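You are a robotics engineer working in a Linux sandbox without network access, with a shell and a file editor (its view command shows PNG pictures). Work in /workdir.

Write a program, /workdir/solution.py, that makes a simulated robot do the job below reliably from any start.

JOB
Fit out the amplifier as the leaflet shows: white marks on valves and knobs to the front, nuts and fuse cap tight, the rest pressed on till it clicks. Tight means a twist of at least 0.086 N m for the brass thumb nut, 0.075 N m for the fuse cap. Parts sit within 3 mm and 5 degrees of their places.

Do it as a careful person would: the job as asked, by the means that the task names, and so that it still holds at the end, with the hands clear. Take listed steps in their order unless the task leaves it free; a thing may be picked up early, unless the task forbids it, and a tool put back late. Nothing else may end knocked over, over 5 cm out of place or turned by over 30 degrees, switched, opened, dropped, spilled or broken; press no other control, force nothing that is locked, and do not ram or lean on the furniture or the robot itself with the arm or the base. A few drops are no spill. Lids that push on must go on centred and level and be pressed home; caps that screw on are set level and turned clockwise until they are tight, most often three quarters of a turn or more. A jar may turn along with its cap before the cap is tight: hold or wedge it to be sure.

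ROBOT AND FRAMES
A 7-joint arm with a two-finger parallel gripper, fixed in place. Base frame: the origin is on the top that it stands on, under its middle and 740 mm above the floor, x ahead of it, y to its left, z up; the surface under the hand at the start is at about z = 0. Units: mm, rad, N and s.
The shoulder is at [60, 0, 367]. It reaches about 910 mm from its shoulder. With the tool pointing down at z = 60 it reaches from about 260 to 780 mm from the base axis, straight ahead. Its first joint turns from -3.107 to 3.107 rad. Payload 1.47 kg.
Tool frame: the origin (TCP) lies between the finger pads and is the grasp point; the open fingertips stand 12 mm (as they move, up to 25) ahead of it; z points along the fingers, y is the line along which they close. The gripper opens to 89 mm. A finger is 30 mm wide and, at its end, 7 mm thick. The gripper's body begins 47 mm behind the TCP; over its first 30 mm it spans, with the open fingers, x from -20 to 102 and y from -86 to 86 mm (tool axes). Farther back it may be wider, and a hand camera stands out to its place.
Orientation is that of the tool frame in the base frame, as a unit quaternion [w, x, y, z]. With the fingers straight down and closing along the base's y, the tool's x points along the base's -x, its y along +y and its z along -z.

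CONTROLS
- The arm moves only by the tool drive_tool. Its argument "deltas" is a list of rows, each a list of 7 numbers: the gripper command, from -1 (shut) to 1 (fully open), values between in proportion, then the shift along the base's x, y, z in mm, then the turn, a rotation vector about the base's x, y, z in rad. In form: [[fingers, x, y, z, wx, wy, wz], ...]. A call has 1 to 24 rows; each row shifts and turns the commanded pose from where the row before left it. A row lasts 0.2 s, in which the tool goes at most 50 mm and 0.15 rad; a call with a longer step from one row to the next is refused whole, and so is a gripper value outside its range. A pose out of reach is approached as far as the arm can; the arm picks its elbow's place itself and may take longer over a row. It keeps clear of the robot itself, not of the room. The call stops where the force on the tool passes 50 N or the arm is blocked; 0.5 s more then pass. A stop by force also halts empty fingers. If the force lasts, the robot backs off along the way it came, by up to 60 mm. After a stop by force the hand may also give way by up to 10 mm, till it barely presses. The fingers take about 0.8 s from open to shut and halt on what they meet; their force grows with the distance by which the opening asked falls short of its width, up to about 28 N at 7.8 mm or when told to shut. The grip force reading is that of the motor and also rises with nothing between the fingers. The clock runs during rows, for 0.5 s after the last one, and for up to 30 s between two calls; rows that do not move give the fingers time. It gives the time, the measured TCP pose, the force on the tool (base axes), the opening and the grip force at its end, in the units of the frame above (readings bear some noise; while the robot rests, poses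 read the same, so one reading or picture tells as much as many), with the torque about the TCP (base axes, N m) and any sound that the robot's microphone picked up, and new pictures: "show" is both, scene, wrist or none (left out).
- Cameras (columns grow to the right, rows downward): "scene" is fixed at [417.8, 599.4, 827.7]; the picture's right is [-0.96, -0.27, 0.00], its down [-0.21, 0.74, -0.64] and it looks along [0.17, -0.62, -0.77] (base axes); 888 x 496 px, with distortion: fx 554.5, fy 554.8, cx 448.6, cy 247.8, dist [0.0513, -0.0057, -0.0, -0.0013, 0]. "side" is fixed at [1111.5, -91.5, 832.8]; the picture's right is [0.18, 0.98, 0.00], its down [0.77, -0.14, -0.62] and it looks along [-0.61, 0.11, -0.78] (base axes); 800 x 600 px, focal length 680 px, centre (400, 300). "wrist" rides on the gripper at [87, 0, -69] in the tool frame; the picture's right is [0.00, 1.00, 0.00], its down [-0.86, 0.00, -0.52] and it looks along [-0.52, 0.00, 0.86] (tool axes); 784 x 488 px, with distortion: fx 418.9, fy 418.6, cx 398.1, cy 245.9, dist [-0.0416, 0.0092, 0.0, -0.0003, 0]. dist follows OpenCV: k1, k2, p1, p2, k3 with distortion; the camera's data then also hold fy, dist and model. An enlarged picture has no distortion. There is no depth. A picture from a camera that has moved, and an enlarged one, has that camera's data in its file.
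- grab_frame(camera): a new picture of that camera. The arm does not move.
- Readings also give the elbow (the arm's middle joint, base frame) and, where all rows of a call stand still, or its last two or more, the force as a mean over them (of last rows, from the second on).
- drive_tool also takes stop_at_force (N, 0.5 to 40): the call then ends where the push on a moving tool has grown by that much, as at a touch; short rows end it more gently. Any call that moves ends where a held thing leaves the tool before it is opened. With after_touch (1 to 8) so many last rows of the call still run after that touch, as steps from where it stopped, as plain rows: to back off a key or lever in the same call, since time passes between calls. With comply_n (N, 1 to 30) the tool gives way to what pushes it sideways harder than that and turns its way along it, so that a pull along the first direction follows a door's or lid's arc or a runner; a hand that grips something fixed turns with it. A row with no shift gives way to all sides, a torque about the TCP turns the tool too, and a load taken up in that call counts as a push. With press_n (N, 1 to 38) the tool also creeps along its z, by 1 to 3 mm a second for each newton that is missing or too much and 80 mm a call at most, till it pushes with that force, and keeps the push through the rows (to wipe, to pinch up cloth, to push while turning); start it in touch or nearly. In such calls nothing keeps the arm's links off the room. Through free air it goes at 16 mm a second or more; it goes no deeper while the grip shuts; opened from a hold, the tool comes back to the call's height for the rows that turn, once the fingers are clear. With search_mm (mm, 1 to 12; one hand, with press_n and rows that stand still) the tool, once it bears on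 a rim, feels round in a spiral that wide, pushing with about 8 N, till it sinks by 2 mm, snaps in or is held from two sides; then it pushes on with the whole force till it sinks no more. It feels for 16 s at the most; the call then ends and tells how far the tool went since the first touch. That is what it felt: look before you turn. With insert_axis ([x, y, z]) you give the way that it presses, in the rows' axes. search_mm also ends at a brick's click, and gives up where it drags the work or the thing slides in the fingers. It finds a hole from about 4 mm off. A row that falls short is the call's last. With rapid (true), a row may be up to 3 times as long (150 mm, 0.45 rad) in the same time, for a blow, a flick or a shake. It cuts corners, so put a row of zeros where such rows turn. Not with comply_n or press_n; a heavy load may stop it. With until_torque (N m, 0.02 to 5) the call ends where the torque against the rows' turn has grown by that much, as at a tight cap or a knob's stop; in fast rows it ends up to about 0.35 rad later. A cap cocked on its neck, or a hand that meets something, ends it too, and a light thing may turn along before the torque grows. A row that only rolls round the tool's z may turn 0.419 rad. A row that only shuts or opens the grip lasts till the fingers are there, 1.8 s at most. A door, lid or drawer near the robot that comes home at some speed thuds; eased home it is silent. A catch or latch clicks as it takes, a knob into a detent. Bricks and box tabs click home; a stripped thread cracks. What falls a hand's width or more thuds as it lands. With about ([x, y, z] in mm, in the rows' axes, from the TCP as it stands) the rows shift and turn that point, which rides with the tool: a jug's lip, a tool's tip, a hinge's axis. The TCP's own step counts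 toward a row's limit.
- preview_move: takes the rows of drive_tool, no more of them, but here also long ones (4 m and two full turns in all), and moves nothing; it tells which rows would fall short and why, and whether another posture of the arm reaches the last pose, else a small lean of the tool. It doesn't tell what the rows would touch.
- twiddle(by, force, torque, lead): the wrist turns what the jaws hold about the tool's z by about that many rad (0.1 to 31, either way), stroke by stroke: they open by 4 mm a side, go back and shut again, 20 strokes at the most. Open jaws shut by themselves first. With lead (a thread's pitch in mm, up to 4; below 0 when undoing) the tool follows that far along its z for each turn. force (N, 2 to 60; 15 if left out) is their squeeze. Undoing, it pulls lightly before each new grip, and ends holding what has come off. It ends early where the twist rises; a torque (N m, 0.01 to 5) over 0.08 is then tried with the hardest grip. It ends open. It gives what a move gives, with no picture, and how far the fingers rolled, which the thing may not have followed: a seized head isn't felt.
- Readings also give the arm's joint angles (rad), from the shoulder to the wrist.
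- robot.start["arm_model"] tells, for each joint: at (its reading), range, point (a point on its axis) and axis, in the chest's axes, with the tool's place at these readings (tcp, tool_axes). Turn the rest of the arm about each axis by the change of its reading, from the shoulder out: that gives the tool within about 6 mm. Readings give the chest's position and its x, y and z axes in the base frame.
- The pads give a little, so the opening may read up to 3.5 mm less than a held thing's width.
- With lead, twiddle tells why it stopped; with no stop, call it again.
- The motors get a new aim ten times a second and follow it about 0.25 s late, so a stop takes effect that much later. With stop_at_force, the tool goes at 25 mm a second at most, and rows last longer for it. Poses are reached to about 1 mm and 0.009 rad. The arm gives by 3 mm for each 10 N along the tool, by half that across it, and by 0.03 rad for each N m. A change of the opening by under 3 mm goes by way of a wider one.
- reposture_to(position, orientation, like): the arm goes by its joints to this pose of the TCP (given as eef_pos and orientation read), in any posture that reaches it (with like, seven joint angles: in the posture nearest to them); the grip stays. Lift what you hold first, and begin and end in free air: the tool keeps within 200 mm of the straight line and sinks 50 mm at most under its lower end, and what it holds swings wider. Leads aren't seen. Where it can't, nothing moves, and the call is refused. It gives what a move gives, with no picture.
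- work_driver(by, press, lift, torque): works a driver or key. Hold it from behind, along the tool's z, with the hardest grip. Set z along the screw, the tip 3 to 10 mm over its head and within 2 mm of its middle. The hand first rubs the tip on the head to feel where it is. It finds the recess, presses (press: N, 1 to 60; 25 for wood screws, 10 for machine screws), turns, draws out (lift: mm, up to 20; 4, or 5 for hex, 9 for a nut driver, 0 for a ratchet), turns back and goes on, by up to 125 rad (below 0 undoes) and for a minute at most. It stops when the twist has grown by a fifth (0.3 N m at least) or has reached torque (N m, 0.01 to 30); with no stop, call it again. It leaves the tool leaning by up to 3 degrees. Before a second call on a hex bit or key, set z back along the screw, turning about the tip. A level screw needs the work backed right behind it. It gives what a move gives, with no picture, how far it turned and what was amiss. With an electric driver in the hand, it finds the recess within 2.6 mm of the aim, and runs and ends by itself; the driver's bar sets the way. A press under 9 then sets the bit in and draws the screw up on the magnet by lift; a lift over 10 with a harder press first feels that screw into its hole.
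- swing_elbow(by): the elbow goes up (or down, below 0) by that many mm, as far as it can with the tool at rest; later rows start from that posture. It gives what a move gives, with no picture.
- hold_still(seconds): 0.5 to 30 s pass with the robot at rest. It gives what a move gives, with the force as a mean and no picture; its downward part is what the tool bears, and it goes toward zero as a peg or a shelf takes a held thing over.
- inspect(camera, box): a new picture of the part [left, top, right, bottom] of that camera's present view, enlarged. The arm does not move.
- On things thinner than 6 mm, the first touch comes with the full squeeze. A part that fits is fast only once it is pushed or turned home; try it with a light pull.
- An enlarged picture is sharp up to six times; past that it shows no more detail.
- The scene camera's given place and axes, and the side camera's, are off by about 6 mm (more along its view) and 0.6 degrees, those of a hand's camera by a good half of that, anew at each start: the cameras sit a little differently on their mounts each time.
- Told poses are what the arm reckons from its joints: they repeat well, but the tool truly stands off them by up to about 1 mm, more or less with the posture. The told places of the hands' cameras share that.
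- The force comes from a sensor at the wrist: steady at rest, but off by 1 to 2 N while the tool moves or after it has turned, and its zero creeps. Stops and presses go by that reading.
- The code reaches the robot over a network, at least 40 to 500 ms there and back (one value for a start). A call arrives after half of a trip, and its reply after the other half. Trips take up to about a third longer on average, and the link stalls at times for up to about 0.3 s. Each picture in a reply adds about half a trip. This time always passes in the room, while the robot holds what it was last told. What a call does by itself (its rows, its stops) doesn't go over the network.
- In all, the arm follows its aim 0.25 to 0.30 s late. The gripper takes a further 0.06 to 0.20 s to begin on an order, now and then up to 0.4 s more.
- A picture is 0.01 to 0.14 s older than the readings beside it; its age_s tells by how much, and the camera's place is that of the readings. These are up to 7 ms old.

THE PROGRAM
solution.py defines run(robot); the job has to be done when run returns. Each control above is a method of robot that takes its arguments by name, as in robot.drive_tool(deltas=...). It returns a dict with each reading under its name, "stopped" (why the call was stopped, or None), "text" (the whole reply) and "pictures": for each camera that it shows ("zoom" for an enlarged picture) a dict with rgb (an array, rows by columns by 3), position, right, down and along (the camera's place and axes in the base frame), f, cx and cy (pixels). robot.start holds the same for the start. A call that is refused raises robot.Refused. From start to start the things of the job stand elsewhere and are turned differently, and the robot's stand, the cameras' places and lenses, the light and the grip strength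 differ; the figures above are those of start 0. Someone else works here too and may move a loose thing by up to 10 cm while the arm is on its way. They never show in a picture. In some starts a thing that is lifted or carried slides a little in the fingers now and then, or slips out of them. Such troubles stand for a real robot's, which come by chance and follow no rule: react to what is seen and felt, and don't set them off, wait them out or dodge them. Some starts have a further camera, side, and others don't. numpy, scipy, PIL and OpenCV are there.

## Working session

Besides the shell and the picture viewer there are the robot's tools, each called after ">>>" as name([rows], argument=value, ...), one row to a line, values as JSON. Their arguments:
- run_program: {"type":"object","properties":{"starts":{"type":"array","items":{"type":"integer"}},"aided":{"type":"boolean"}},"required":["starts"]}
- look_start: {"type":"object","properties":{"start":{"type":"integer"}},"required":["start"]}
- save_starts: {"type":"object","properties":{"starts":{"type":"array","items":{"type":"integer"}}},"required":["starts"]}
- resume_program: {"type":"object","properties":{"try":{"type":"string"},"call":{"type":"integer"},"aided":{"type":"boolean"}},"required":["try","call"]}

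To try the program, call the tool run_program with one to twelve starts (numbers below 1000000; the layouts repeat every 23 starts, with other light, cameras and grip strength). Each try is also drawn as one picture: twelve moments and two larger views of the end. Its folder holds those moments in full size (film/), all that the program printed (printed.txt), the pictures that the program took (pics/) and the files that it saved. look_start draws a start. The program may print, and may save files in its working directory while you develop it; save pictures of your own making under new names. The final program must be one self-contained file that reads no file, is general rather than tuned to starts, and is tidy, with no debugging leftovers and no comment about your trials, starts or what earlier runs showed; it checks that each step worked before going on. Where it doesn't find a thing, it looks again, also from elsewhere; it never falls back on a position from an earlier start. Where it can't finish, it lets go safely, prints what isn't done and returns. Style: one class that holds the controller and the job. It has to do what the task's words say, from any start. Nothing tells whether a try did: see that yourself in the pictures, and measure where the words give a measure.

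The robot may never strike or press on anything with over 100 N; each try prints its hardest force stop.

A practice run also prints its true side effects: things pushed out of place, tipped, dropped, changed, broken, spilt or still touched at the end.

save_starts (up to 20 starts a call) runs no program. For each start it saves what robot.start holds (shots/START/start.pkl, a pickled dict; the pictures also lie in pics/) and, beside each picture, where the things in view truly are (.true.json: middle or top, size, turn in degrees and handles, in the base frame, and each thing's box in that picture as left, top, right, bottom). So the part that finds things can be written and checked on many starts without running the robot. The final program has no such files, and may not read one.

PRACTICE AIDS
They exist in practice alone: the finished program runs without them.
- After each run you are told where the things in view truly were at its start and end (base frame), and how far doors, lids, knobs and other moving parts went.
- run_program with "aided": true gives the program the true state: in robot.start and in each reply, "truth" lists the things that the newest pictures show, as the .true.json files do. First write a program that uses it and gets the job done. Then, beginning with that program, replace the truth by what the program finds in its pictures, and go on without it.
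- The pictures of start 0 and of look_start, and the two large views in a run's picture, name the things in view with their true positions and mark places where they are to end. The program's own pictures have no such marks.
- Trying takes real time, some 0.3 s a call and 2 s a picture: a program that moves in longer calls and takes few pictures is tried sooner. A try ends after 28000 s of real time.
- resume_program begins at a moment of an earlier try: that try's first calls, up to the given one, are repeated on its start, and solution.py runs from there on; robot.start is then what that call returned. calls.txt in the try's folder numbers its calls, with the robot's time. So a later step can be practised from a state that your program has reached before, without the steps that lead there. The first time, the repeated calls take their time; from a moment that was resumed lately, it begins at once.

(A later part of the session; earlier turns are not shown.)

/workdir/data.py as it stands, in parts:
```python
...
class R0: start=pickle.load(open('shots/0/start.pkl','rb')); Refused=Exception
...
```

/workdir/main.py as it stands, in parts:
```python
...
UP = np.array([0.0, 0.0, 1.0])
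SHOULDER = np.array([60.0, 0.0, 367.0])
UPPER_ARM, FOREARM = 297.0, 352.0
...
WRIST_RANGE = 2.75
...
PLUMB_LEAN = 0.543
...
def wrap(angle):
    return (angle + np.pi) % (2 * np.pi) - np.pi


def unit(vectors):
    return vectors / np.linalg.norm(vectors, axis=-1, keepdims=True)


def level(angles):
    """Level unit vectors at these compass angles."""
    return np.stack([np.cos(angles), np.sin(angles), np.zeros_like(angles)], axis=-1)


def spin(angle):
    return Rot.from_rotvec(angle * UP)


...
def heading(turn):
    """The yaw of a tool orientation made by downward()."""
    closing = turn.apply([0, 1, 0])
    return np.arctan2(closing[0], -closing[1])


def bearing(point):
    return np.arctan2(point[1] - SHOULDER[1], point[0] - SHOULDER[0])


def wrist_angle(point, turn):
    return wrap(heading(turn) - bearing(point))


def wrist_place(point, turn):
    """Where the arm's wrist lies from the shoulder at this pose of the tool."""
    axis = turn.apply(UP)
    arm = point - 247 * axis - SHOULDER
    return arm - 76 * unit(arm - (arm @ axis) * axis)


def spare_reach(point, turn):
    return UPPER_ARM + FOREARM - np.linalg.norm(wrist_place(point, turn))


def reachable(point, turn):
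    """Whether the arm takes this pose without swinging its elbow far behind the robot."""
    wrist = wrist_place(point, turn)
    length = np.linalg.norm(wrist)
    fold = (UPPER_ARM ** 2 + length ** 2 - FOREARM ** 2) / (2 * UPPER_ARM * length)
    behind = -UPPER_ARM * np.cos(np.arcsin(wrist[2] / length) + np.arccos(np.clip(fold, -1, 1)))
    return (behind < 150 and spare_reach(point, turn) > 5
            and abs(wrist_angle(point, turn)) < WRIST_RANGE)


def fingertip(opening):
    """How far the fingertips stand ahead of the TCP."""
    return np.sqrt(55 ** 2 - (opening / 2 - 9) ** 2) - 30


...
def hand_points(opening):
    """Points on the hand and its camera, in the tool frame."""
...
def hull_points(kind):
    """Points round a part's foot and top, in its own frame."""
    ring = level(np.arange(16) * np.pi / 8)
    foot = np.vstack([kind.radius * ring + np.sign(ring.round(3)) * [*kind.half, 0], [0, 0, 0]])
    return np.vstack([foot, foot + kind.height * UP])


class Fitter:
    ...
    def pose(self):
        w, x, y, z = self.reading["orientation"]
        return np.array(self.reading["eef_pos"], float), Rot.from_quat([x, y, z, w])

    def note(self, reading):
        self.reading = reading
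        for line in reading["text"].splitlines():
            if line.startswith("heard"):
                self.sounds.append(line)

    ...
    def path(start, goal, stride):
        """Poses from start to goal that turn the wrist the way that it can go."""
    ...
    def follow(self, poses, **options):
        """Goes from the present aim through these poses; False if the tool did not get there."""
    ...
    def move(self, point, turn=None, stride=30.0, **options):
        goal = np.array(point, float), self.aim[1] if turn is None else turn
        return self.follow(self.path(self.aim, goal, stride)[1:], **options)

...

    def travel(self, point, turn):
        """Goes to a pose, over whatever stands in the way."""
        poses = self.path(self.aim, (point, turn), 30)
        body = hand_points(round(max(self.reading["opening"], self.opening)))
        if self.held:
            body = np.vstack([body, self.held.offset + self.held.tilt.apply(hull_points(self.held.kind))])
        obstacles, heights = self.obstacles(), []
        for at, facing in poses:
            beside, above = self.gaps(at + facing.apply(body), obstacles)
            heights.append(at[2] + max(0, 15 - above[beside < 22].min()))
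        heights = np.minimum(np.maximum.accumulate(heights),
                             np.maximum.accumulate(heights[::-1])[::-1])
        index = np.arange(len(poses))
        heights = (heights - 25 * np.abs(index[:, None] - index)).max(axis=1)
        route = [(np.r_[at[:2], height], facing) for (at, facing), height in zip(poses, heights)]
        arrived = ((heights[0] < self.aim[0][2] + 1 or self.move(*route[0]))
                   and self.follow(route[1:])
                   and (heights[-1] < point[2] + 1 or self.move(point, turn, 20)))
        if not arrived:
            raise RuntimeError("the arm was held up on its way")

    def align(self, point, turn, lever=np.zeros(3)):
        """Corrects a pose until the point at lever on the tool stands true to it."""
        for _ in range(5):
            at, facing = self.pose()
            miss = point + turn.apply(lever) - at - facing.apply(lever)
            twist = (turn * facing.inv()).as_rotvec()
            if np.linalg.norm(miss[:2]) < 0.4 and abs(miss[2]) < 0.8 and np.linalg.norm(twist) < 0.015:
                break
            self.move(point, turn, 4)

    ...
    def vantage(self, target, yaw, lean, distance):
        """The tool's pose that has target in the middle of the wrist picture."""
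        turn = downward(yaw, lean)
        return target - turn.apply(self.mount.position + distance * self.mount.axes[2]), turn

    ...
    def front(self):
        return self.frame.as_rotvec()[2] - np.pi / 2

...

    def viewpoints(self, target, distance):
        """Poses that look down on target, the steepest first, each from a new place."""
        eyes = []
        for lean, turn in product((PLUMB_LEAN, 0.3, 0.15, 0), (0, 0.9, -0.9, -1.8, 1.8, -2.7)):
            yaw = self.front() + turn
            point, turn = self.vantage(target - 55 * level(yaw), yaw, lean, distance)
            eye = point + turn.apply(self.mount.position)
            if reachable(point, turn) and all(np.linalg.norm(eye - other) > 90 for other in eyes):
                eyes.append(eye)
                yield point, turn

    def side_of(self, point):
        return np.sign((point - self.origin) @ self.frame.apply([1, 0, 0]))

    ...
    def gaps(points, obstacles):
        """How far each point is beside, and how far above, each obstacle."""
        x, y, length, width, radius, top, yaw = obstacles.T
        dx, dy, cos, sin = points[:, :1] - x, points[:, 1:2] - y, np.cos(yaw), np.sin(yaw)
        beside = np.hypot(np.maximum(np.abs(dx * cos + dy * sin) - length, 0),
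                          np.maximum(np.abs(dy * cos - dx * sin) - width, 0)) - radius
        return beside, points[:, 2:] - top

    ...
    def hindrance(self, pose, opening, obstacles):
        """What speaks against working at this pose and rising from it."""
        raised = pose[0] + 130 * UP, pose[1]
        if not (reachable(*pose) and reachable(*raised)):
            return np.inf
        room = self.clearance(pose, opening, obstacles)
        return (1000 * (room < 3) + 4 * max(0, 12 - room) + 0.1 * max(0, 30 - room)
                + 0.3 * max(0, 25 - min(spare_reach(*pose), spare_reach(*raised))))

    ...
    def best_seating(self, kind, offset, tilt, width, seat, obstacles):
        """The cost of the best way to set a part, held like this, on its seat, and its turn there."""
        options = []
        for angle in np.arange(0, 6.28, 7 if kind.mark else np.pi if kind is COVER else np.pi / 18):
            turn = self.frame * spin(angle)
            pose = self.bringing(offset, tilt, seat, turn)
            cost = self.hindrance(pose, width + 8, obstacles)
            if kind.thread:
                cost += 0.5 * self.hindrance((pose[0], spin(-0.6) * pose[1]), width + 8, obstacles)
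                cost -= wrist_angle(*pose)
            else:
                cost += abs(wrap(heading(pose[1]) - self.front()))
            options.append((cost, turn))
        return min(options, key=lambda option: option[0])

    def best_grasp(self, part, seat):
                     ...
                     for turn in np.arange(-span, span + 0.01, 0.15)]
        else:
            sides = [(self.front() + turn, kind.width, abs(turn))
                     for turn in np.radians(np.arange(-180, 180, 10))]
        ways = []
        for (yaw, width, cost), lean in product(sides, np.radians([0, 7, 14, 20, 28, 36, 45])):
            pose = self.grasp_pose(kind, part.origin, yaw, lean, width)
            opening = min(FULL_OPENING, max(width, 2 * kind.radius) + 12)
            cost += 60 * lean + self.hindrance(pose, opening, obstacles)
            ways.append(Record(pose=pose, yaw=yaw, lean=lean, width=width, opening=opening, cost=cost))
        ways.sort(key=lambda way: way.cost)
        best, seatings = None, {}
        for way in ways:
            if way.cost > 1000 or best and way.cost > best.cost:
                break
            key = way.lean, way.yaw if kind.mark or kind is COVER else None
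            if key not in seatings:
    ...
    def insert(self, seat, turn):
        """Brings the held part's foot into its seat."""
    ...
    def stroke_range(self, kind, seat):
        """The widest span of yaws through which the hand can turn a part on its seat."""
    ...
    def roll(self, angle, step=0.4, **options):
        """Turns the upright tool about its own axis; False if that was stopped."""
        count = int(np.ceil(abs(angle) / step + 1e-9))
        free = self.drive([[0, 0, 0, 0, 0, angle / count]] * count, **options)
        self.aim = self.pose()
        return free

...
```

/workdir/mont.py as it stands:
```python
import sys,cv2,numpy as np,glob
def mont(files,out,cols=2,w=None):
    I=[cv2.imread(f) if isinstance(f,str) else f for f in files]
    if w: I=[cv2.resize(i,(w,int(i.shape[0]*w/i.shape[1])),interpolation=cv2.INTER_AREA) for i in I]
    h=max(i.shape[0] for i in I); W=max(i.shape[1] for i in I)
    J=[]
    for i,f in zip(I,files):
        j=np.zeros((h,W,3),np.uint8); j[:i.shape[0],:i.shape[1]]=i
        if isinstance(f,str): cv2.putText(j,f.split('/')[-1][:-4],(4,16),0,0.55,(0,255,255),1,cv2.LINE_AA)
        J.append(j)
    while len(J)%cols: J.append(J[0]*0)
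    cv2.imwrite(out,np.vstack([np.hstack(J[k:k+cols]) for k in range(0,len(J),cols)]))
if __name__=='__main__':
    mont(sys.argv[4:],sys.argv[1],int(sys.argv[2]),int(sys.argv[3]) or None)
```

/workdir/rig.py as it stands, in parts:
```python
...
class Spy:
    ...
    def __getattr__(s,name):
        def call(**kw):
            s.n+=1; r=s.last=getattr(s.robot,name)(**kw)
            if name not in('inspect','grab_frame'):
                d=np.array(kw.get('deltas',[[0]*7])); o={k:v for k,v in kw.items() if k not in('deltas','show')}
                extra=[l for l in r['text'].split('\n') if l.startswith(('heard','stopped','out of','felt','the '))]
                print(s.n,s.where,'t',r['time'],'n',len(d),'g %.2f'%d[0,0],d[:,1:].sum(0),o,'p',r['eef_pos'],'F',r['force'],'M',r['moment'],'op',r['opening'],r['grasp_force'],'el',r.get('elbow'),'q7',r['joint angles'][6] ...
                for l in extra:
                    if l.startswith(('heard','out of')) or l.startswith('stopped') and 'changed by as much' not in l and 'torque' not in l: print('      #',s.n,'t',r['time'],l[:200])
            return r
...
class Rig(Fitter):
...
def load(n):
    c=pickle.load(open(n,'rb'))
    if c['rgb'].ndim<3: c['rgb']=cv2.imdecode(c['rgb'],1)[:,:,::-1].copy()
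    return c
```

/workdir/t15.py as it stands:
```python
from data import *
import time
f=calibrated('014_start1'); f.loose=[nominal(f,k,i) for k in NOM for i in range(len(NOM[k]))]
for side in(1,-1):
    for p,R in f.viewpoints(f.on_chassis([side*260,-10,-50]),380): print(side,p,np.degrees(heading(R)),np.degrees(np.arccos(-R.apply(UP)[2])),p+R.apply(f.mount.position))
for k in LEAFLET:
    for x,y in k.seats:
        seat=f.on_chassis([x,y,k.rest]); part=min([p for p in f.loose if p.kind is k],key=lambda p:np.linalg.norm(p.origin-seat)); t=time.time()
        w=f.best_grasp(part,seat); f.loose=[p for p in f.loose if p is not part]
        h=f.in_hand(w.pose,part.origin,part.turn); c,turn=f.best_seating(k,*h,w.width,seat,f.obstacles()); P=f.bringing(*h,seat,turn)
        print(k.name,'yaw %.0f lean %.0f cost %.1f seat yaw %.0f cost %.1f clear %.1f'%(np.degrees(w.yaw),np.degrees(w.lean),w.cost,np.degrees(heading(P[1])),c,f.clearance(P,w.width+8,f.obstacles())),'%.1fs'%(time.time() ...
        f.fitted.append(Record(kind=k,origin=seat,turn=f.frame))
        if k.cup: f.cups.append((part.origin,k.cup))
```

```bash
cd /workdir && python3 - <<'E'
s=open('main.py').read()
s=s.replace("behind < 150","behind < 170")
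s=s.replace('''        options = []
        for angle in np.arange(0, 6.28''','''        options = []
        liked = self.stroke_range(kind, seat)[1] if kind.thread else self.front()
        for angle in np.arange(0, 6.28''')
s=s.replace('''            cost = self.hindrance(pose, width + 8, obstacles)
            if kind.thread:
                cost += 0.5 * self.hindrance((pose[0], spin(-0.6) * pose[1]), width + 8, obstacles)
                cost -= wrist_angle(*pose)
            else:
                cost += abs(wrap(heading(pose[1]) - self.front()))
            options.append((cost, turn))''','''            cost = (100 if kind.thread else 1) * abs(wrap(heading(pose[1]) - liked))
            options.append((cost + self.hindrance(pose, width + 8, obstacles), turn))''')
s=s.replace("cost += 60 * lean + self.hindrance(pose, opening, obstacles)","cost += (300 if kind.thread else 60) * lean + self.hindrance(pose, opening, obstacles)")
open('main.py','w').write(s)
E
python3 t15.py 2>&1 | tail -17; sed -n 395,420p main.py
```

```text
-1 [ 672.95 -243.88  268.1 ] -109.69860468532228 0.0 [ 643.67 -325.38  336.7 ]
transformer cover yaw 48 lean 0 cost 19.5 seat yaw 45 cost 18.2 clear 8.0 0.0s 
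brass thumb nut yaw 25 lean 0 cost 13.9 seat yaw 135 cost 12.1 clear 11.1 0.3s [-159.24  138.69]
brass thumb nut yaw 45 lean 0 cost 11.7 seat yaw 145 cost 10.2 clear 11.1 0.3s [-155.5   142.44]
capacitor yaw 45 lean 0 cost 1.4 seat yaw 45 cost 0.9 clear 21.4 0.2s 
capacitor yaw 75 lean 0 cost 2.1 seat yaw 45 cost 0.9 clear 21.4 0.2s 
small valve yaw 97 lean 0 cost 6.1 seat yaw 62 cost 2.1 clear 12.3 0.1s 
small valve yaw -5 lean 0 cost 13.8 seat yaw 45 cost 12.1 clear 9.5 0.1s 
large valve yaw -28 lean 0 cost 9.6 seat yaw -7 cost 2.4 clear 15.3 0.1s 
large valve yaw 127 lean 0 cost 9.6 seat yaw 97 cost 2.4 clear 15.3 0.1s 
valve guard yaw -15 lean 7 cost 24.2 seat yaw 95 cost 12.4 clear 9.6 0.2s 
valve guard yaw 45 lean 0 cost 10.7 seat yaw 95 cost 10.7 clear 10.0 0.2s 
fuse yaw 45 lean 0 cost 4.3 seat yaw 35 cost 4.3 clear 11.4 0.2s 
fuse cap yaw 45 lean 0 cost 33.9 seat yaw 65 cost 30.0 clear 5.9 0.3s [ 9.61 66.91]
lamp lens yaw -5 lean 14 cost 65.7 seat yaw -145 cost 29.9 clear 5.9 0.2s 
large knob yaw 85 lean 0 cost 17.5 seat yaw 45 cost 16.4 clear 8.5 0.2s 
small knob yaw 12 lean 0 cost 27.2 seat yaw 37 cost 24.7 clear 6.4 0.2s 
            marks = [find_mark(kind, view, origin, turn) for view in views]
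            angle, plain = sorted(marks, key=lambda mark: mark[1])[-2]
            if (plain > PLAIN_MARK) != (kind is not FUSE_CAP):
                continue
            turn = turn * spin(angle)
        yield Record(kind=kind, origin=origin, turn=turn, score=score, mark_seen=False)


def find_mark(kind, view, origin, turn):
    """The turn about the part's axis that brings its white mark onto the picture's, and how
    plainly the mark shows."""
    angles = np.radians(np.arange(-180, 180, 1.0))
    stripe = np.linspace(*(kind.mark or ((0, -4, kind.height), (0, -9, kind.height))), 6)
    spins = turn.as_matrix() @ Rot.from_rotvec(np.outer(angles, UP)).as_matrix()
    left, middle, right = (
        np.nan_to_num(sample(view.smooth, project(
            view, origin + (stripe + [x, 0, 0]) @ spins.transpose(0, 2, 1))).min(axis=2)).mean(axis=1)
        for x in (-2.6, 0, 2.6))
    contrast = (middle - np.maximum(left, right)) / (middle + 20)
    if kind.cup:
        contrast *= -spins[:, :, 1] @ unit((view.position - origin) * [1, 1, 0]) > 0.45
    best = angles[contrast.argmax()]
    weights = np.maximum(contrast - contrast.max() / 2, 0) * (np.abs(wrap(angles - best)) < 0.5)
    return best + weights @ wrap(angles - best) / (weights.sum() + 1e-9), contrast.max()
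```

>>> run_program(starts=[0], aided=true)

```text
start 0: the program crashed; ended at 33 s after 23 calls; force stops 0; side effects: none; picture: runs/015_start0/film.png
truly, at the start (base frame, mm): transformer cover middle [583.0, -216.0, 36.0], turned 138.0 degrees; long fuse middle [711.0, -74.0, 28.0], turned 135.0 degrees; brass thumb nut middle [640.0, -279.0, 19.0], turned 135.0 degrees; blue can capacitor middle [297.0, 64.0, 36.0], turned 135.0 degrees; small valve middle [636.0, -148.0, 53.0], turned 170.0 degrees; large valve middle [687.0, -199.0, 64.0], turned 114.0 degrees; valve guard middle [750.0, -255.0, 50.0], turned 135.0 degrees; brass thumb nut middle [679.0, -318.0, 19.0], turned 135.0 degrees; blue can capacitor middle [244.0, 117.0, 36.0], turned 135.0 degrees; small valve middle [368.0, 120.0, 53.0], turned 85.0 degrees; large valve middle [317.0, 171.0, 64.0], turned 165.0 degrees; valve guard middle [262.0, 233.0, 50.0], turned 135.0 degrees; fuse cap middle [757.0, -120.0, 24.0], turned 135.0 degrees; red lamp lens middle [803.0, -166.0, 20.0], turned 135.0 degrees; large volume knob middle [435.0, 202.0, 22.0], turned 175.0 degrees; small input knob middle [382.0, 255.0, 21.0], turned 110.0 degrees
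truly, at the end (base frame, mm): transformer cover middle [583.0, -216.0, 36.0], turned 138.0 degrees; long fuse middle [711.0, -74.0, 28.0], turned 135.0 degrees; brass thumb nut middle [640.0, -279.0, 19.0], turned 135.0 degrees; blue can capacitor middle [297.0, 64.0, 36.0], turned 135.0 degrees; small valve middle [636.0, -148.0, 53.0], turned 170.0 degrees; large valve middle [687.0, -199.0, 64.0], turned 114.0 degrees; valve guard middle [750.0, -255.0, 50.0], turned 135.0 degrees; brass thumb nut middle [679.0, -318.0, 19.0], turned 135.0 degrees; blue can capacitor middle [244.0, 117.0, 36.0], turned 135.0 degrees; small valve middle [368.0, 120.0, 53.0], turned 85.0 degrees; large valve middle [317.0, 171.0, 64.0], turned 165.0 degrees; valve guard middle [262.0, 233.0, 50.0], turned 135.0 degrees; fuse cap middle [757.0, -120.0, 24.0], turned 135.0 degrees; red lamp lens middle [803.0, -166.0, 20.0], turned 135.0 degrees; large volume knob middle [435.0, 202.0, 22.0], turned 175.0 degrees; small input knob middle [382.0, 255.0, 21.0], turned 110.0 degrees
  BA 27 0.26 0.60
  BA 27 0.26 0.60
[20 t26] cal [1.44 5.06 0.08] [-0.16 -0.15 -0.1 ] [500.16 -15.09  61.55] 44.93
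      # 23 t 32.5 stopped in row 5: the arm was blocked (forearm on something outside); the commanded pose is now the measured one
Traceback (most recent call last):
  File "solution.py", line 4, in run
    t0=time.time(); Rig(robot).run(); print('real',time.time()-t0)
                    ~~~~~~~~~~~~~~^^
  File "/workdir/main.py", line 1077, in run
    self.survey((1, -1))
    ~~~~~~~~~~~^^^^^^^^^
  File "/workdir/rig.py", line 43, in survey
    super().survey(sides); print(s.t(),'survey',sides,' '.join('%s(%.0f,%.0f %.2f)'%(SHORT[p.kind.name],*s.loc(p.origin)[:2],p.score) for p in s.loose))
    ~~~~~~~~~~~~~~^^^^^^^
  File "/workdir/main.py", line 720, in survey
    found += self.scan(side, first)
             ~~~~~~~~~^^^^^^^^^^^^^
  File "/workdir/rig.py", line 33, in call
    try: r=fn(*a,**k)
           ~~^^^^^^^^
  File "/workdir/main.py", line 700, in scan
    self.travel(*pose)
    ~~~~~~~~~~~^^^^^^^
  File "/workdir/rig.py", line 33, in call
    try: r=fn(*a,**k)
           ~~^^^^^^^^
  File "/workdir/main.py", line 522, in travel
    raise RuntimeError("the arm was held up on its way")
RuntimeError: the arm was held up on its way
```

```bash
cd /workdir && cut -c1-330 runs/015_start0/trace.txt | tail -8; python3 -c "
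import pickle
s=pickle.load(open('shots/0/start.pkl','rb')); print(s['arm_model'])"
```

```text
9 calibrate/travel t 14.5 n 8 g 1.00 [ 71.99 -63.05 -10.56   0.14   0.31   0.8 ] {} p [555.9, -57.1, 187.8] F [-0.2, 0.0, -0.3] M [0.05, -0.07, -0.05] op 88.8 0.0 el [174.0, -67.8, 634.0] q7 0.115 []
11 calibrate/travel t 16.9 n 7 g 1.00 [ 35.8  -17.88  -4.75  -0.04   0.09   0.8 ] {} p [592.0, -75.4, 183.0] F [0.1, 0.1, -0.1] M [0.03, -0.01, -0.04] op 88.8 0.0 el [209.8, -105.9, 601.0] q7 -0.607 []
13 calibrate/travel t 18.7 n 4 g 1.00 [-111.44   37.7    16.21    0.35   -0.35    0.  ] {} p [480.2, -37.9, 199.6] F [0.1, 0.0, -0.6] M [0.05, -0.04, -0.04] op 88.8 0.0 el [69.7, -124.0, 637.0] q7 -1.196 []
15 calibrate/travel t 20.5 n 4 g 1.00 [-36.32 111.98 -16.19  -0.35   0.36   0.  ] {} p [443.0, 74.1, 183.4] F [0.0, 0.0, -0.1] M [0.05, -0.03, -0.05] op 88.8 0.1 el [108.9, 5.1, 661.2] q7 -0.567 []
17 calibrate/travel t 22.3 n 4 g 1.00 [ 80.29 -68.65  -5.7   -0.07   0.07   0.  ] {} p [523.7, 5.1, 177.5] F [0.1, 0.1, -0.2] M [0.03, -0.01, -0.05] op 88.8 0.0 el [181.1, 88.1, 624.1] q7 -0.991 []
19 calibrate/travel t 25.9 n 12 g 1.00 [  1.75 -39.55  14.93   0.28  -0.04   1.3 ] {} p [525.2, -33.7, 192.8] F [0.0, 0.2, -0.2] M [0.0, 0.0, -0.03] op 88.8 0.0 el [193.9, 38.1, 629.8] q7 -2.529 []
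21 scan/travel t 28.8 n 9 g 1.00 [-190.59  116.82   95.4     0.32    0.1    -0.4 ] {} p [334.4, 83.0, 287.6] F [0.0, 0.0, -0.2] M [0.01, -0.02, -0.04] op 88.8 0.1 el [-52.0, -107.0, 621.1] q7 -1.717 []
23 scan/travel t 32.5 n 19 g 1.00 [-60.86 172.6    0.22  -0.    -0.    -2.7 ] {} p [329.6, 102.6, 286.5] F [-0.1, 0.2, -0.2] M [0.02, -0.04, -0.07] op 88.8 0.1 el [-99.0, -114.1, 590.8] q7 -1.265 ['the forearm leant on something, up to 113 N', 'stopped in row 5: the arm was blocked (forearm on something outside); the commanded p
{'at': [-0.86708, -0.39148, 0.20106, 2.52549, 0.09093, 1.00252, 2.4103], 'range': [[-3.05433, 3.05433], [-2.02458, 2.05949], [-3.05433, 3.05433], [-0.05236, 3.15905], [-3.05433, 3.05433], [-1.65806, 3.10669], [-3.05433, 3.05433]], 'point': [[60.0, 0.0, 0.0], [60.0, 0.0, 0.0], [-12.3, 85.2, 270.9], [26.4, 55.8, 290.5], [277.2, -159.1, 171.1], [277.2, -159.1, 171.1], [333.8, -209.8, 74.1]], 'axis': [[0.0, 0.0, 1.0], [0.7624, 0.6471, 0.0], [-0.2469, 0.2909, 0.9243], [0.6276, 0.7748, -0.0762], [0.6281, -0.5618, -0.5384], [0.6668, 0.7452, 0.0003], [0.0001, 0.0004, -1.0]], 'slides': [False, False, False, False, False, False, False], 'tcp': [333.9, -209.7, -75.7], 'tool_axes': [[-1.0, -0.0014, -0.0001], [-0.0014, 1.0, 0.0004], [0.0001, 0.0004, -1.0]]}
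```

View /workdir/runs/015_start0/film.png

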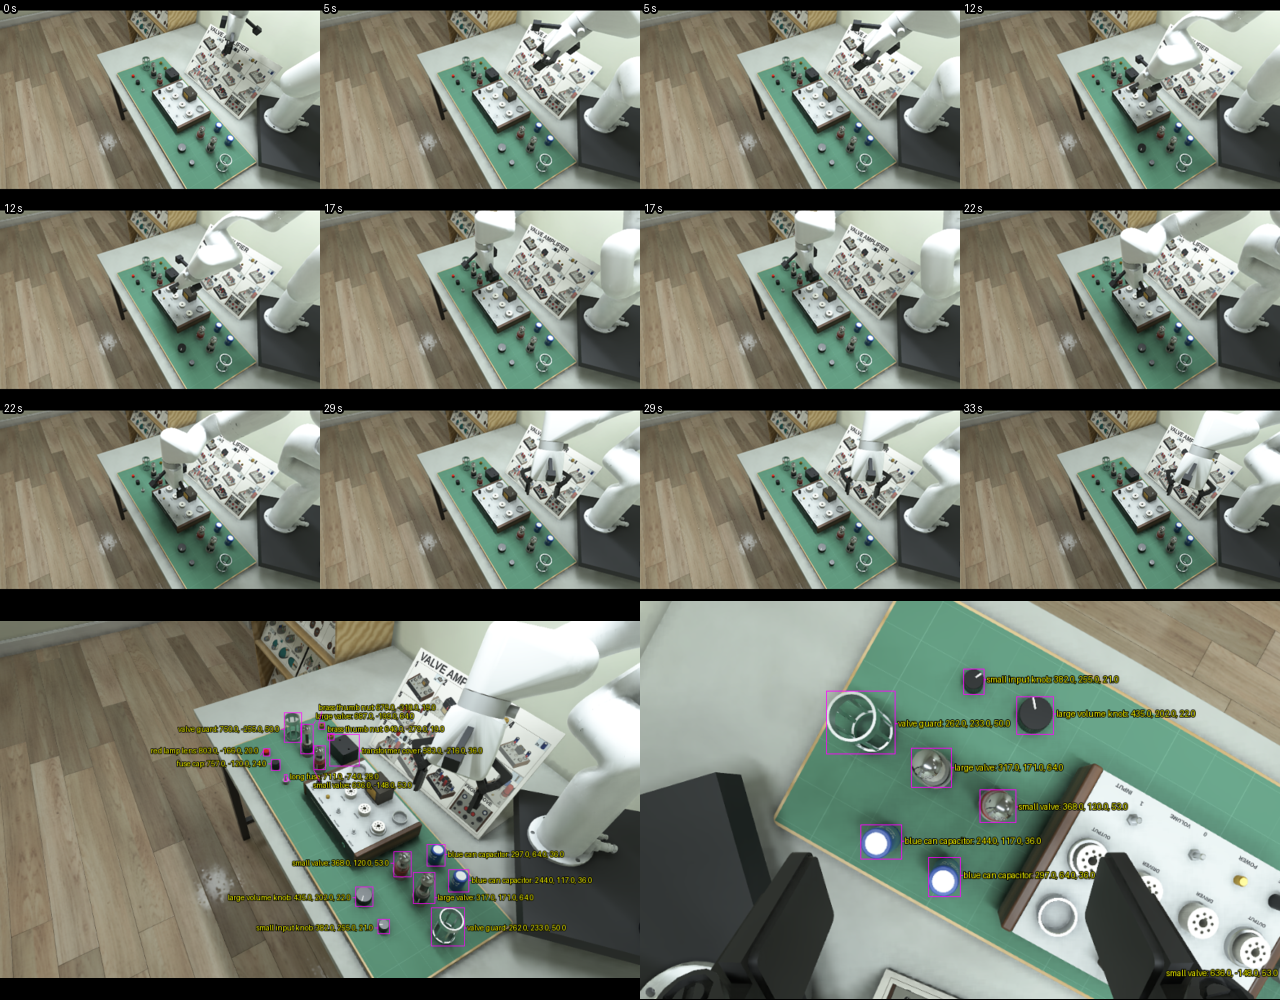

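```bash
cd /workdir && cat > t16.py <<'E'
from data import *
M=R0.start['arm_model']
def fk(q):
    P=np.array(M['point'],float); A=np.array(M['axis'],float); d=np.array(q)-M['at']
    for i in range(7):
        R=Rot.from_rotvec(A[i]*d[i]); P[i+1:]=P[i]+R.apply(P[i+1:]-P[i]) if i<6 else P[i+1:]; A[i+1:]=R.apply(A[i+1:]) if i<6 else A[i+1:]
    return P+[0,0,367]
for s in(1,2,3,8):
    for n in sorted(glob.glob(f'runs/014_start{s}/0*.pkl')):
        c=load(n); P=fk(c['joints']); e=P[3]; w=P[4]-SHOULDER; u=unit(w*[1,1,0]); r=e-SHOULDER
        if 'survey' in n or s==1 and 'wide' in n: print(s,n.split('/')[-1],e,'wall %.0f back %.0f lat %.0f'%(-(e[0]+e[1])*.7071,-r@u,r@np.cross(UP,u)),'wrist',P[4],SHOULDER+wrist_place(np.array(c['p']),Rot.from_quat(np.roll(c['q'],-1))))
E
python3 t16.py; grep -h "leant\|side effects" runs/014*/printed.txt runs/014*/calls.txt | head; python3 mont.py view/a.png 3 600 shots/{1,2,3,8,10,15}/pics/000_scene.png
```

```text
1 009_survey340.pkl [-134.34  -92.85  572.53] wall 161 back 215 lat 2 wrist [178.66  58.03 521.5 ] [171.89  72.36 518.15]
1 010_survey170.pkl [-129.64  -96.82  575.08] wall 160 back 213 lat -12 wrist [182.46  53.93 518.43] [175.56  69.04 515.52]
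1 011_survey-170.pkl [  43.02 -219.08  567.85] wall 124 back -132 lat -176 wrist [ 381.24 -282.74  497.91] [ 386.89 -266.5   507.94]
1 012_survey-340.pkl [ 189.18 -238.65  489.38] wall 35 back -255 lat -93 wrist [ 503.89 -393.94  502.89] [ 510.1  -381.21  511.23]
1 013_cov_wide.pkl [ 188.3  -199.42  546.97] wall 8 back -204 lat -121 wrist [ 506.42 -222.74  400.03] [ 511.81 -186.86  400.49]
1 015_nut_wide.pkl [ 234.93 -198.51  503.42] wall -26 back -248 lat -91 wrist [ 564.06 -273.63  406.63] [ 571.53 -246.33  406.9 ]
1 017_nut_wide.pkl [ 276.46 -188.45  446.04] wall -62 back -281 lat -59 wrist [ 605.29 -305.6   407.51] [ 612.26 -284.16  407.73]
1 019_cap_wide.pkl [  11.62 -130.71  630.07] wall 84 back 58 lat -127 wrist [240.71  13.23 406.16] [223.5   44.8  406.48]
1 021_cap_wide.pkl [  18.17 -162.36  613.01] wall 102 back 94 lat -139 wrist [204.56  52.02 406.52] [179.03  76.55 406.67]
1 023_sv_wide.pkl [ 230.6  -189.56  520.56] wall -29 back -222 lat -126 wrist [ 561.87 -166.98  406.15] [ 562.44 -130.05  406.9 ]
1 025_sv_wide.pkl [ 94.14 -42.11 659.73] wall -37 back -20 lat -50 wrist [307.25  76.32 406.94] [299.03  91.84 407.25]
1 027_lv_wide.pkl [ 271.08 -167.98  492.88] wall -73 back -256 lat -85 wrist [ 610.22 -202.26  408.36] [ 613.61 -176.17  408.63]
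1 029_lv_wide.pkl [111.12 -91.5  645.64] wall -14 back -6 lat -105 wrist [279.32 105.58 408.56] [254.81 128.95 409.1 ]
1 031_gu_wide.pkl [ 309.02 -145.57  440.58] wall -116 back -286 lat -41 wrist [ 644.66 -238.03  394.34] [ 649.33 -220.82  393.89]
1 033_gu_wide.pkl [123.12 -62.09 651.23] wall -43 back -5 lat -88 wrist [238.49 160.2  405.03] [213.09 175.14 405.44]
1 035_fu_wide.pkl [ 299.55 -117.13  499.34] wall -129 back -255 lat -79 wrist [637.31 -89.6  407.15] [635.68 -64.89 407.1 ]
1 037_fc_wide.pkl [333.   -95.25 437.82] wall -168 back -286 lat -40 wrist [ 681.61 -123.65  406.16] [ 682.2 -107.2  406.4]
1 039_le_wide.pkl [ 324.73 -114.35  440.9 ] wall -149 back -285 lat -43 wrist [ 667.96 -160.61  382.7 ] [ 669.71 -143.38  382.81]
1 041_lk_wide.pkl [205.46 -69.34 617.31] wall -96 back -108 lat -119 wrist [394.82 137.33 405.73] [368.11 166.62 406.06]
1 043_sk_wide.pkl [169.74  -3.84 643.7 ] wall -117 back -88 lat -65 wrist [339.94 191.7  406.77] [323.12 207.38 406.72]
2 009_survey340.pkl [ -66.13 -188.12  560.22] wall 180 back 172 lat -147 wrist [199.44  39.26 526.86] [176.52  72.44 515.57]
2 010_survey170.pkl [ -74.25 -197.94  544.28] wall 192 back 173 lat -165 wrist [193.16  28.87 524.57] [170.69  63.16 513.52]
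2 011_survey-170.pkl [ -62.4  -190.3   560.49] wall 179 back 162 lat -158 wrist [205.76  33.47 523.7 ] [182.76  67.77 512.68]
2 012_survey-340.pkl [ -66.72 -190.68  557.3 ] wall 182 back 121 lat -194 wrist [229.23  -5.07 521.24] [209.42  36.87 511.64]
3 009_survey340.pkl [-139.16  -87.83  570.11] wall 161 back 217 lat 17 wrist [174.69  61.71 520.35] [168.87  74.2  517.11]
3 010_survey170.pkl [-134.47  -91.61  572.96] wall 160 back 215 lat 3 wrist [178.96  57.89 520.54] [172.43  71.08 517.51]
3 011_survey-170.pkl [  44.95 -214.42  572.96] wall 120 back -130 lat -171 wrist [ 381.78 -282.16  500.19] [ 387.08 -267.71  509.24]
3 012_survey-340.pkl [ 190.72 -237.    490.94] wall 33 back -255 lat -90 wrist [ 504.18 -394.8   504.41] [ 509.6  -383.06  511.93]
8 009_survey340.pkl [-127.12 -102.47  574.65] wall 162 back 213 lat -14 wrist [181.59  56.64 522.49] [173.18  73.87 518.09]
8 010_survey170.pkl [-122.87 -105.51  576.9 ] wall 161 back 210 lat -26 wrist [185.11  53.16 519.33] [176.05  70.67 514.9 ]
8 011_survey-170.pkl [  39.21 -229.41  555.58] wall 134 back -137 lat -185 wrist [ 380.9  -285.95  497.35] [ 387.11 -265.91  508.74]
8 012_survey-340.pkl [ 189.65 -241.52  483.09] wall 37 back -258 lat -94 wrist [ 504.16 -396.56  502.83] [ 510.68 -382.77  511.46]
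```

View /workdir/view/a.png

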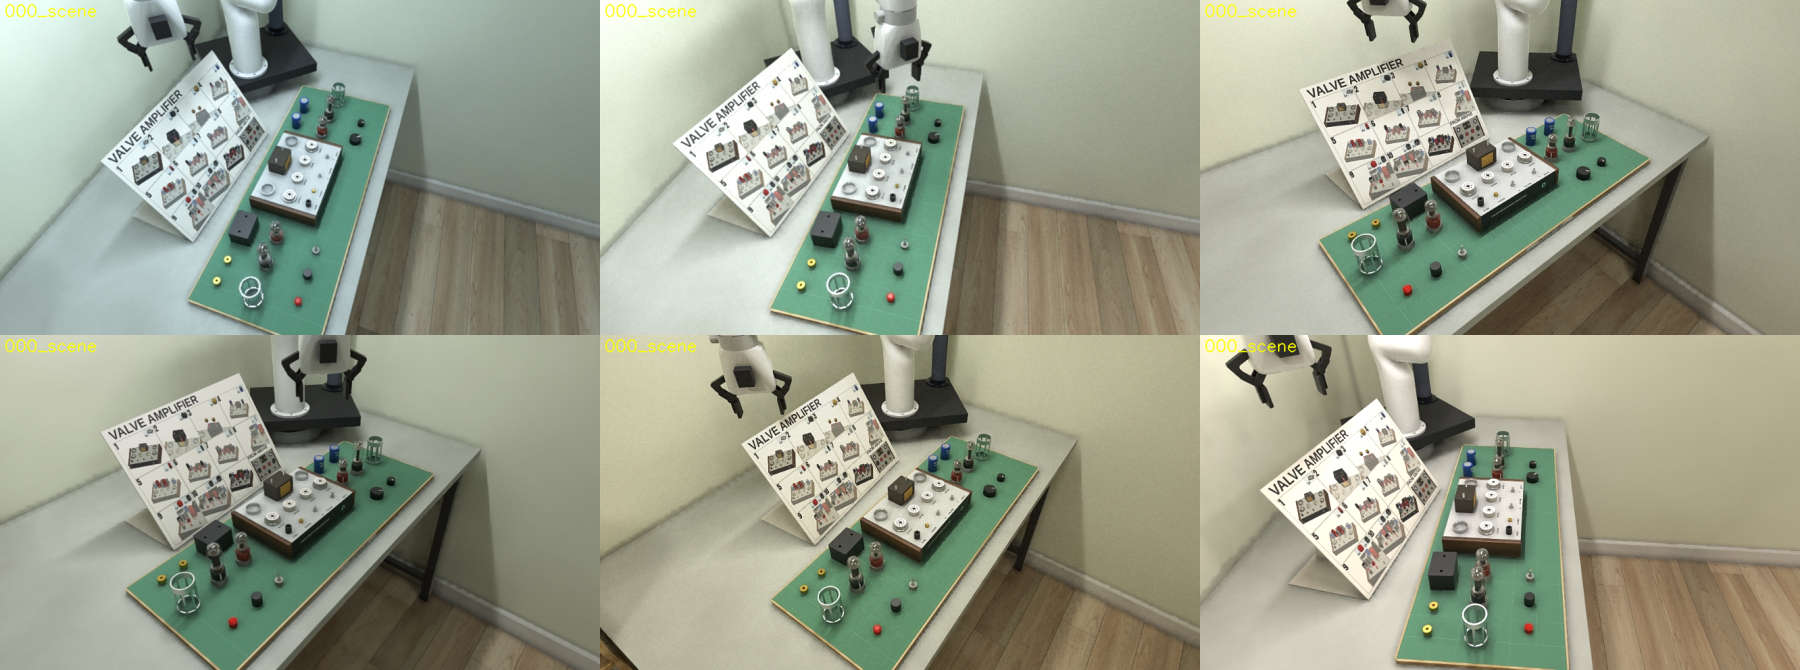

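```bash
cd /workdir && python3 - <<'E'
s=open('main.py').read()
a=s.index('def reachable'); b=s.index('def fingertip')
s=s[:a]+'''def elbow_room(point, turn):
    """How much farther the raised elbow may swing back at this pose; a wall may be close."""
    wrist = wrist_place(point, turn)
    length = np.linalg.norm(wrist)
    fold = (UPPER_ARM ** 2 + length ** 2 - FOREARM ** 2) / (2 * UPPER_ARM * length)
    return 130 + UPPER_ARM * np.cos(np.arcsin(wrist[2] / length) + np.arccos(np.clip(fold, -1, 1)))


def reachable(point, turn):
    return (elbow_room(point, turn) > 0 and spare_reach(point, turn) > 5
            and abs(wrist_angle(point, turn)) < WRIST_RANGE
            and abs(bearing(SHOULDER + wrist_place(point, turn))) < 1.1)


def within_reach(point, turn):
    """The point, shifted away from the robot or towards it as far as the arm needs."""
    outward = level(bearing(point))
    while elbow_room(point, turn) < 0 and np.linalg.norm(point[:2]) < 600:
        point = point + 4 * outward
    while spare_reach(point, turn) < 5 and np.linalg.norm(point[:2]) > 600:
        point = point - 4 * outward
    return point


'''+s[b:]
a=s.index('    def travel'); b=s.index('    def align')
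s=s[:a]+'''    def safe_heights(self, poses):
        """Heights at which the hand and its load pass over everything along these poses."""
        body = hand_points(round(max(self.reading["opening"], self.opening)))
        if self.held:
            load = self.held.offset + self.held.tilt.apply(hull_points(self.held.kind))
            body = np.vstack([body, load])
        obstacles, heights = self.obstacles(), []
        for point, turn in poses:
            beside, above = self.gaps(point + turn.apply(body), obstacles)
            heights.append(point[2] + max(0, 15 - above[beside < 22].min()))
        heights = np.minimum(np.maximum.accumulate(heights),
                             np.maximum.accumulate(heights[::-1])[::-1])
        index = np.arange(len(poses))
        return (heights - 25 * np.abs(index[:, None] - index)).max(axis=1)

    def travel(self, point, turn):
        """Goes to a pose, over whatever stands in the way."""
        self.lift_elbow()
        route = self.path(self.aim, (point, turn), 30)
        for _ in range(2):
            route = [(within_reach(np.r_[at[:2], height], facing), facing)
                     for (at, facing), height in zip(route, self.safe_heights(route))]
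        crossing = [pose for leg in zip(route, route[1:]) for pose in self.path(*leg, 45)[1:]]
        arrived = ((np.linalg.norm(route[0][0] - self.aim[0]) < 1 or self.move(*route[0]))
                   and self.follow(crossing)
                   and (np.linalg.norm(route[-1][0] - point) < 1 or self.move(point, turn, 20)))
        if not arrived:
            raise RuntimeError("the arm was held up on its way")

    def lift_elbow(self):
        """Brings the elbow back on top if it has drifted to one side."""
        across = level(bearing(SHOULDER + wrist_place(*self.pose())) + np.pi / 2)
        if abs((self.reading["elbow"] - SHOULDER) @ across) > 80:
            self.note(self.robot.swing_elbow(by=200))
            self.aim = self.pose()

'''+s[b:]
a=s.index('    def viewpoints'); b=s.index('    def side_of')
s=s[:a]+'''    def viewpoints(self, target, distance):
        """Poses that look down on target, the steepest first, each from a new place."""
        eyes = []
        for lean, aside in product((PLUMB_LEAN, 0.4, 0.25, 0.1, -0.05), (0, -100, 100)):
            spot = target + aside * level(bearing(target) + np.pi / 2)
            yaw = bearing(spot)
            point, turn = self.vantage(spot - 55 * level(yaw), yaw, lean, distance)
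            eye = point + turn.apply(self.mount.position)
            if reachable(point, turn) and all(np.linalg.norm(eye - other) > 80 for other in eyes):
                eyes.append(eye)
                yield point, turn

'''+s[b:]
s=s.replace("raised = pose[0] + 130 * UP","raised = pose[0] + 100 * UP")
open('main.py','w').write(s)
s=open('rig.py').read()
s=s.replace("""'el',r.get('elbow'),""","""'el',r.get('elbow'),name,""").replace("""                for l in extra:""","""                e=r['elbow']; s.wall=max(getattr(s,'wall',-999),-(e[0]+e[1])*.7071)
                for l in extra:""").replace("l.startswith(('heard','out of'))","l.startswith(('heard','out of','the '))")
open('rig.py','w').write(s)
E
cat > solution.py <<'E'
import sys; sys.path.insert(0,'/workdir')
from rig import *
def run(robot):
    t0=time.time(); f=Rig(robot); f.run(); print('real',time.time()-t0,'wall',f.robot.wall)
E
python3 t15.py 2>/dev/null
```

```text
res [0.3  0.34 0.37 0.37]
1 [347.56 191.66 277.8 ] 33.663490813340566 5.729577951308137 [413.63 235.55 354.7 ]
1 [406.72 100.49 277.8 ] 16.14419413944896 5.729577951308137 [482.93 122.45 354.7 ]
1 [286.18 281.34 277.8 ] 51.18278748723218 5.729577951308201 [335.98 343.08 354.7 ]
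-1 [ 601.99 -164.77  288.01] -16.9227536674348 31.111608275603686 [ 638.98 -176.13  391.49]
-1 [ 577.98 -247.36  288.01] -25.53921704850987 31.111608275603697 [ 612.86 -264.14  391.49]
-1 [628.01 -82.8  288.01] -8.30629028635972 31.111608275603697 [666.29 -88.49 391.49]
-1 [ 679.97 -188.5   287.33] -16.922753667434797 14.323944878270618 [ 743.97 -208.08  375.22]
-1 [ 651.53 -282.5   287.33] -25.539217048509876 14.323944878270618 [ 711.88 -311.45  375.22]
-1 [708.66 -94.58 287.33] -8.30629028635972 14.323944878270567 [ 774.88 -104.34  375.22]
transformer cover yaw 48 lean 0 cost 19.5 seat yaw 45 cost 18.2 clear 8.0 0.0s 
brass thumb nut yaw 25 lean 0 cost 13.9 seat yaw 135 cost 12.1 clear 11.1 0.2s [-159.24  138.69]
brass thumb nut yaw 45 lean 0 cost 11.7 seat yaw 145 cost 10.2 clear 11.1 0.2s [-155.5   142.44]
capacitor yaw 45 lean 0 cost 1.4 seat yaw 45 cost 0.9 clear 21.4 0.1s 
capacitor yaw 75 lean 0 cost 2.1 seat yaw 45 cost 0.9 clear 21.4 0.1s 
small valve yaw 97 lean 0 cost 6.1 seat yaw 62 cost 2.1 clear 12.3 0.0s 
small valve yaw -5 lean 0 cost 13.8 seat yaw 45 cost 12.1 clear 9.5 0.1s 
large valve yaw -28 lean 0 cost 9.6 seat yaw -7 cost 2.4 clear 15.3 0.1s 
large valve yaw 127 lean 0 cost 9.6 seat yaw 97 cost 2.4 clear 15.3 0.1s 
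valve guard yaw -15 lean 7 cost 23.1 seat yaw 95 cost 12.4 clear 9.6 0.1s 
valve guard yaw 45 lean 0 cost 10.7 seat yaw 95 cost 10.7 clear 10.0 0.2s 
fuse yaw 45 lean 0 cost 4.3 seat yaw 35 cost 4.3 clear 11.4 0.1s 
fuse cap yaw 45 lean 0 cost 33.9 seat yaw 65 cost 30.0 clear 5.9 0.2s [ 9.61 66.91]
lamp lens yaw -5 lean 14 cost 65.7 seat yaw -145 cost 29.9 clear 5.9 0.2s 
large knob yaw 85 lean 0 cost 17.5 seat yaw 45 cost 16.4 clear 8.5 0.2s 
small knob yaw 12 lean 0 cost 27.2 seat yaw 37 cost 24.7 clear 6.4 0.2s 
```

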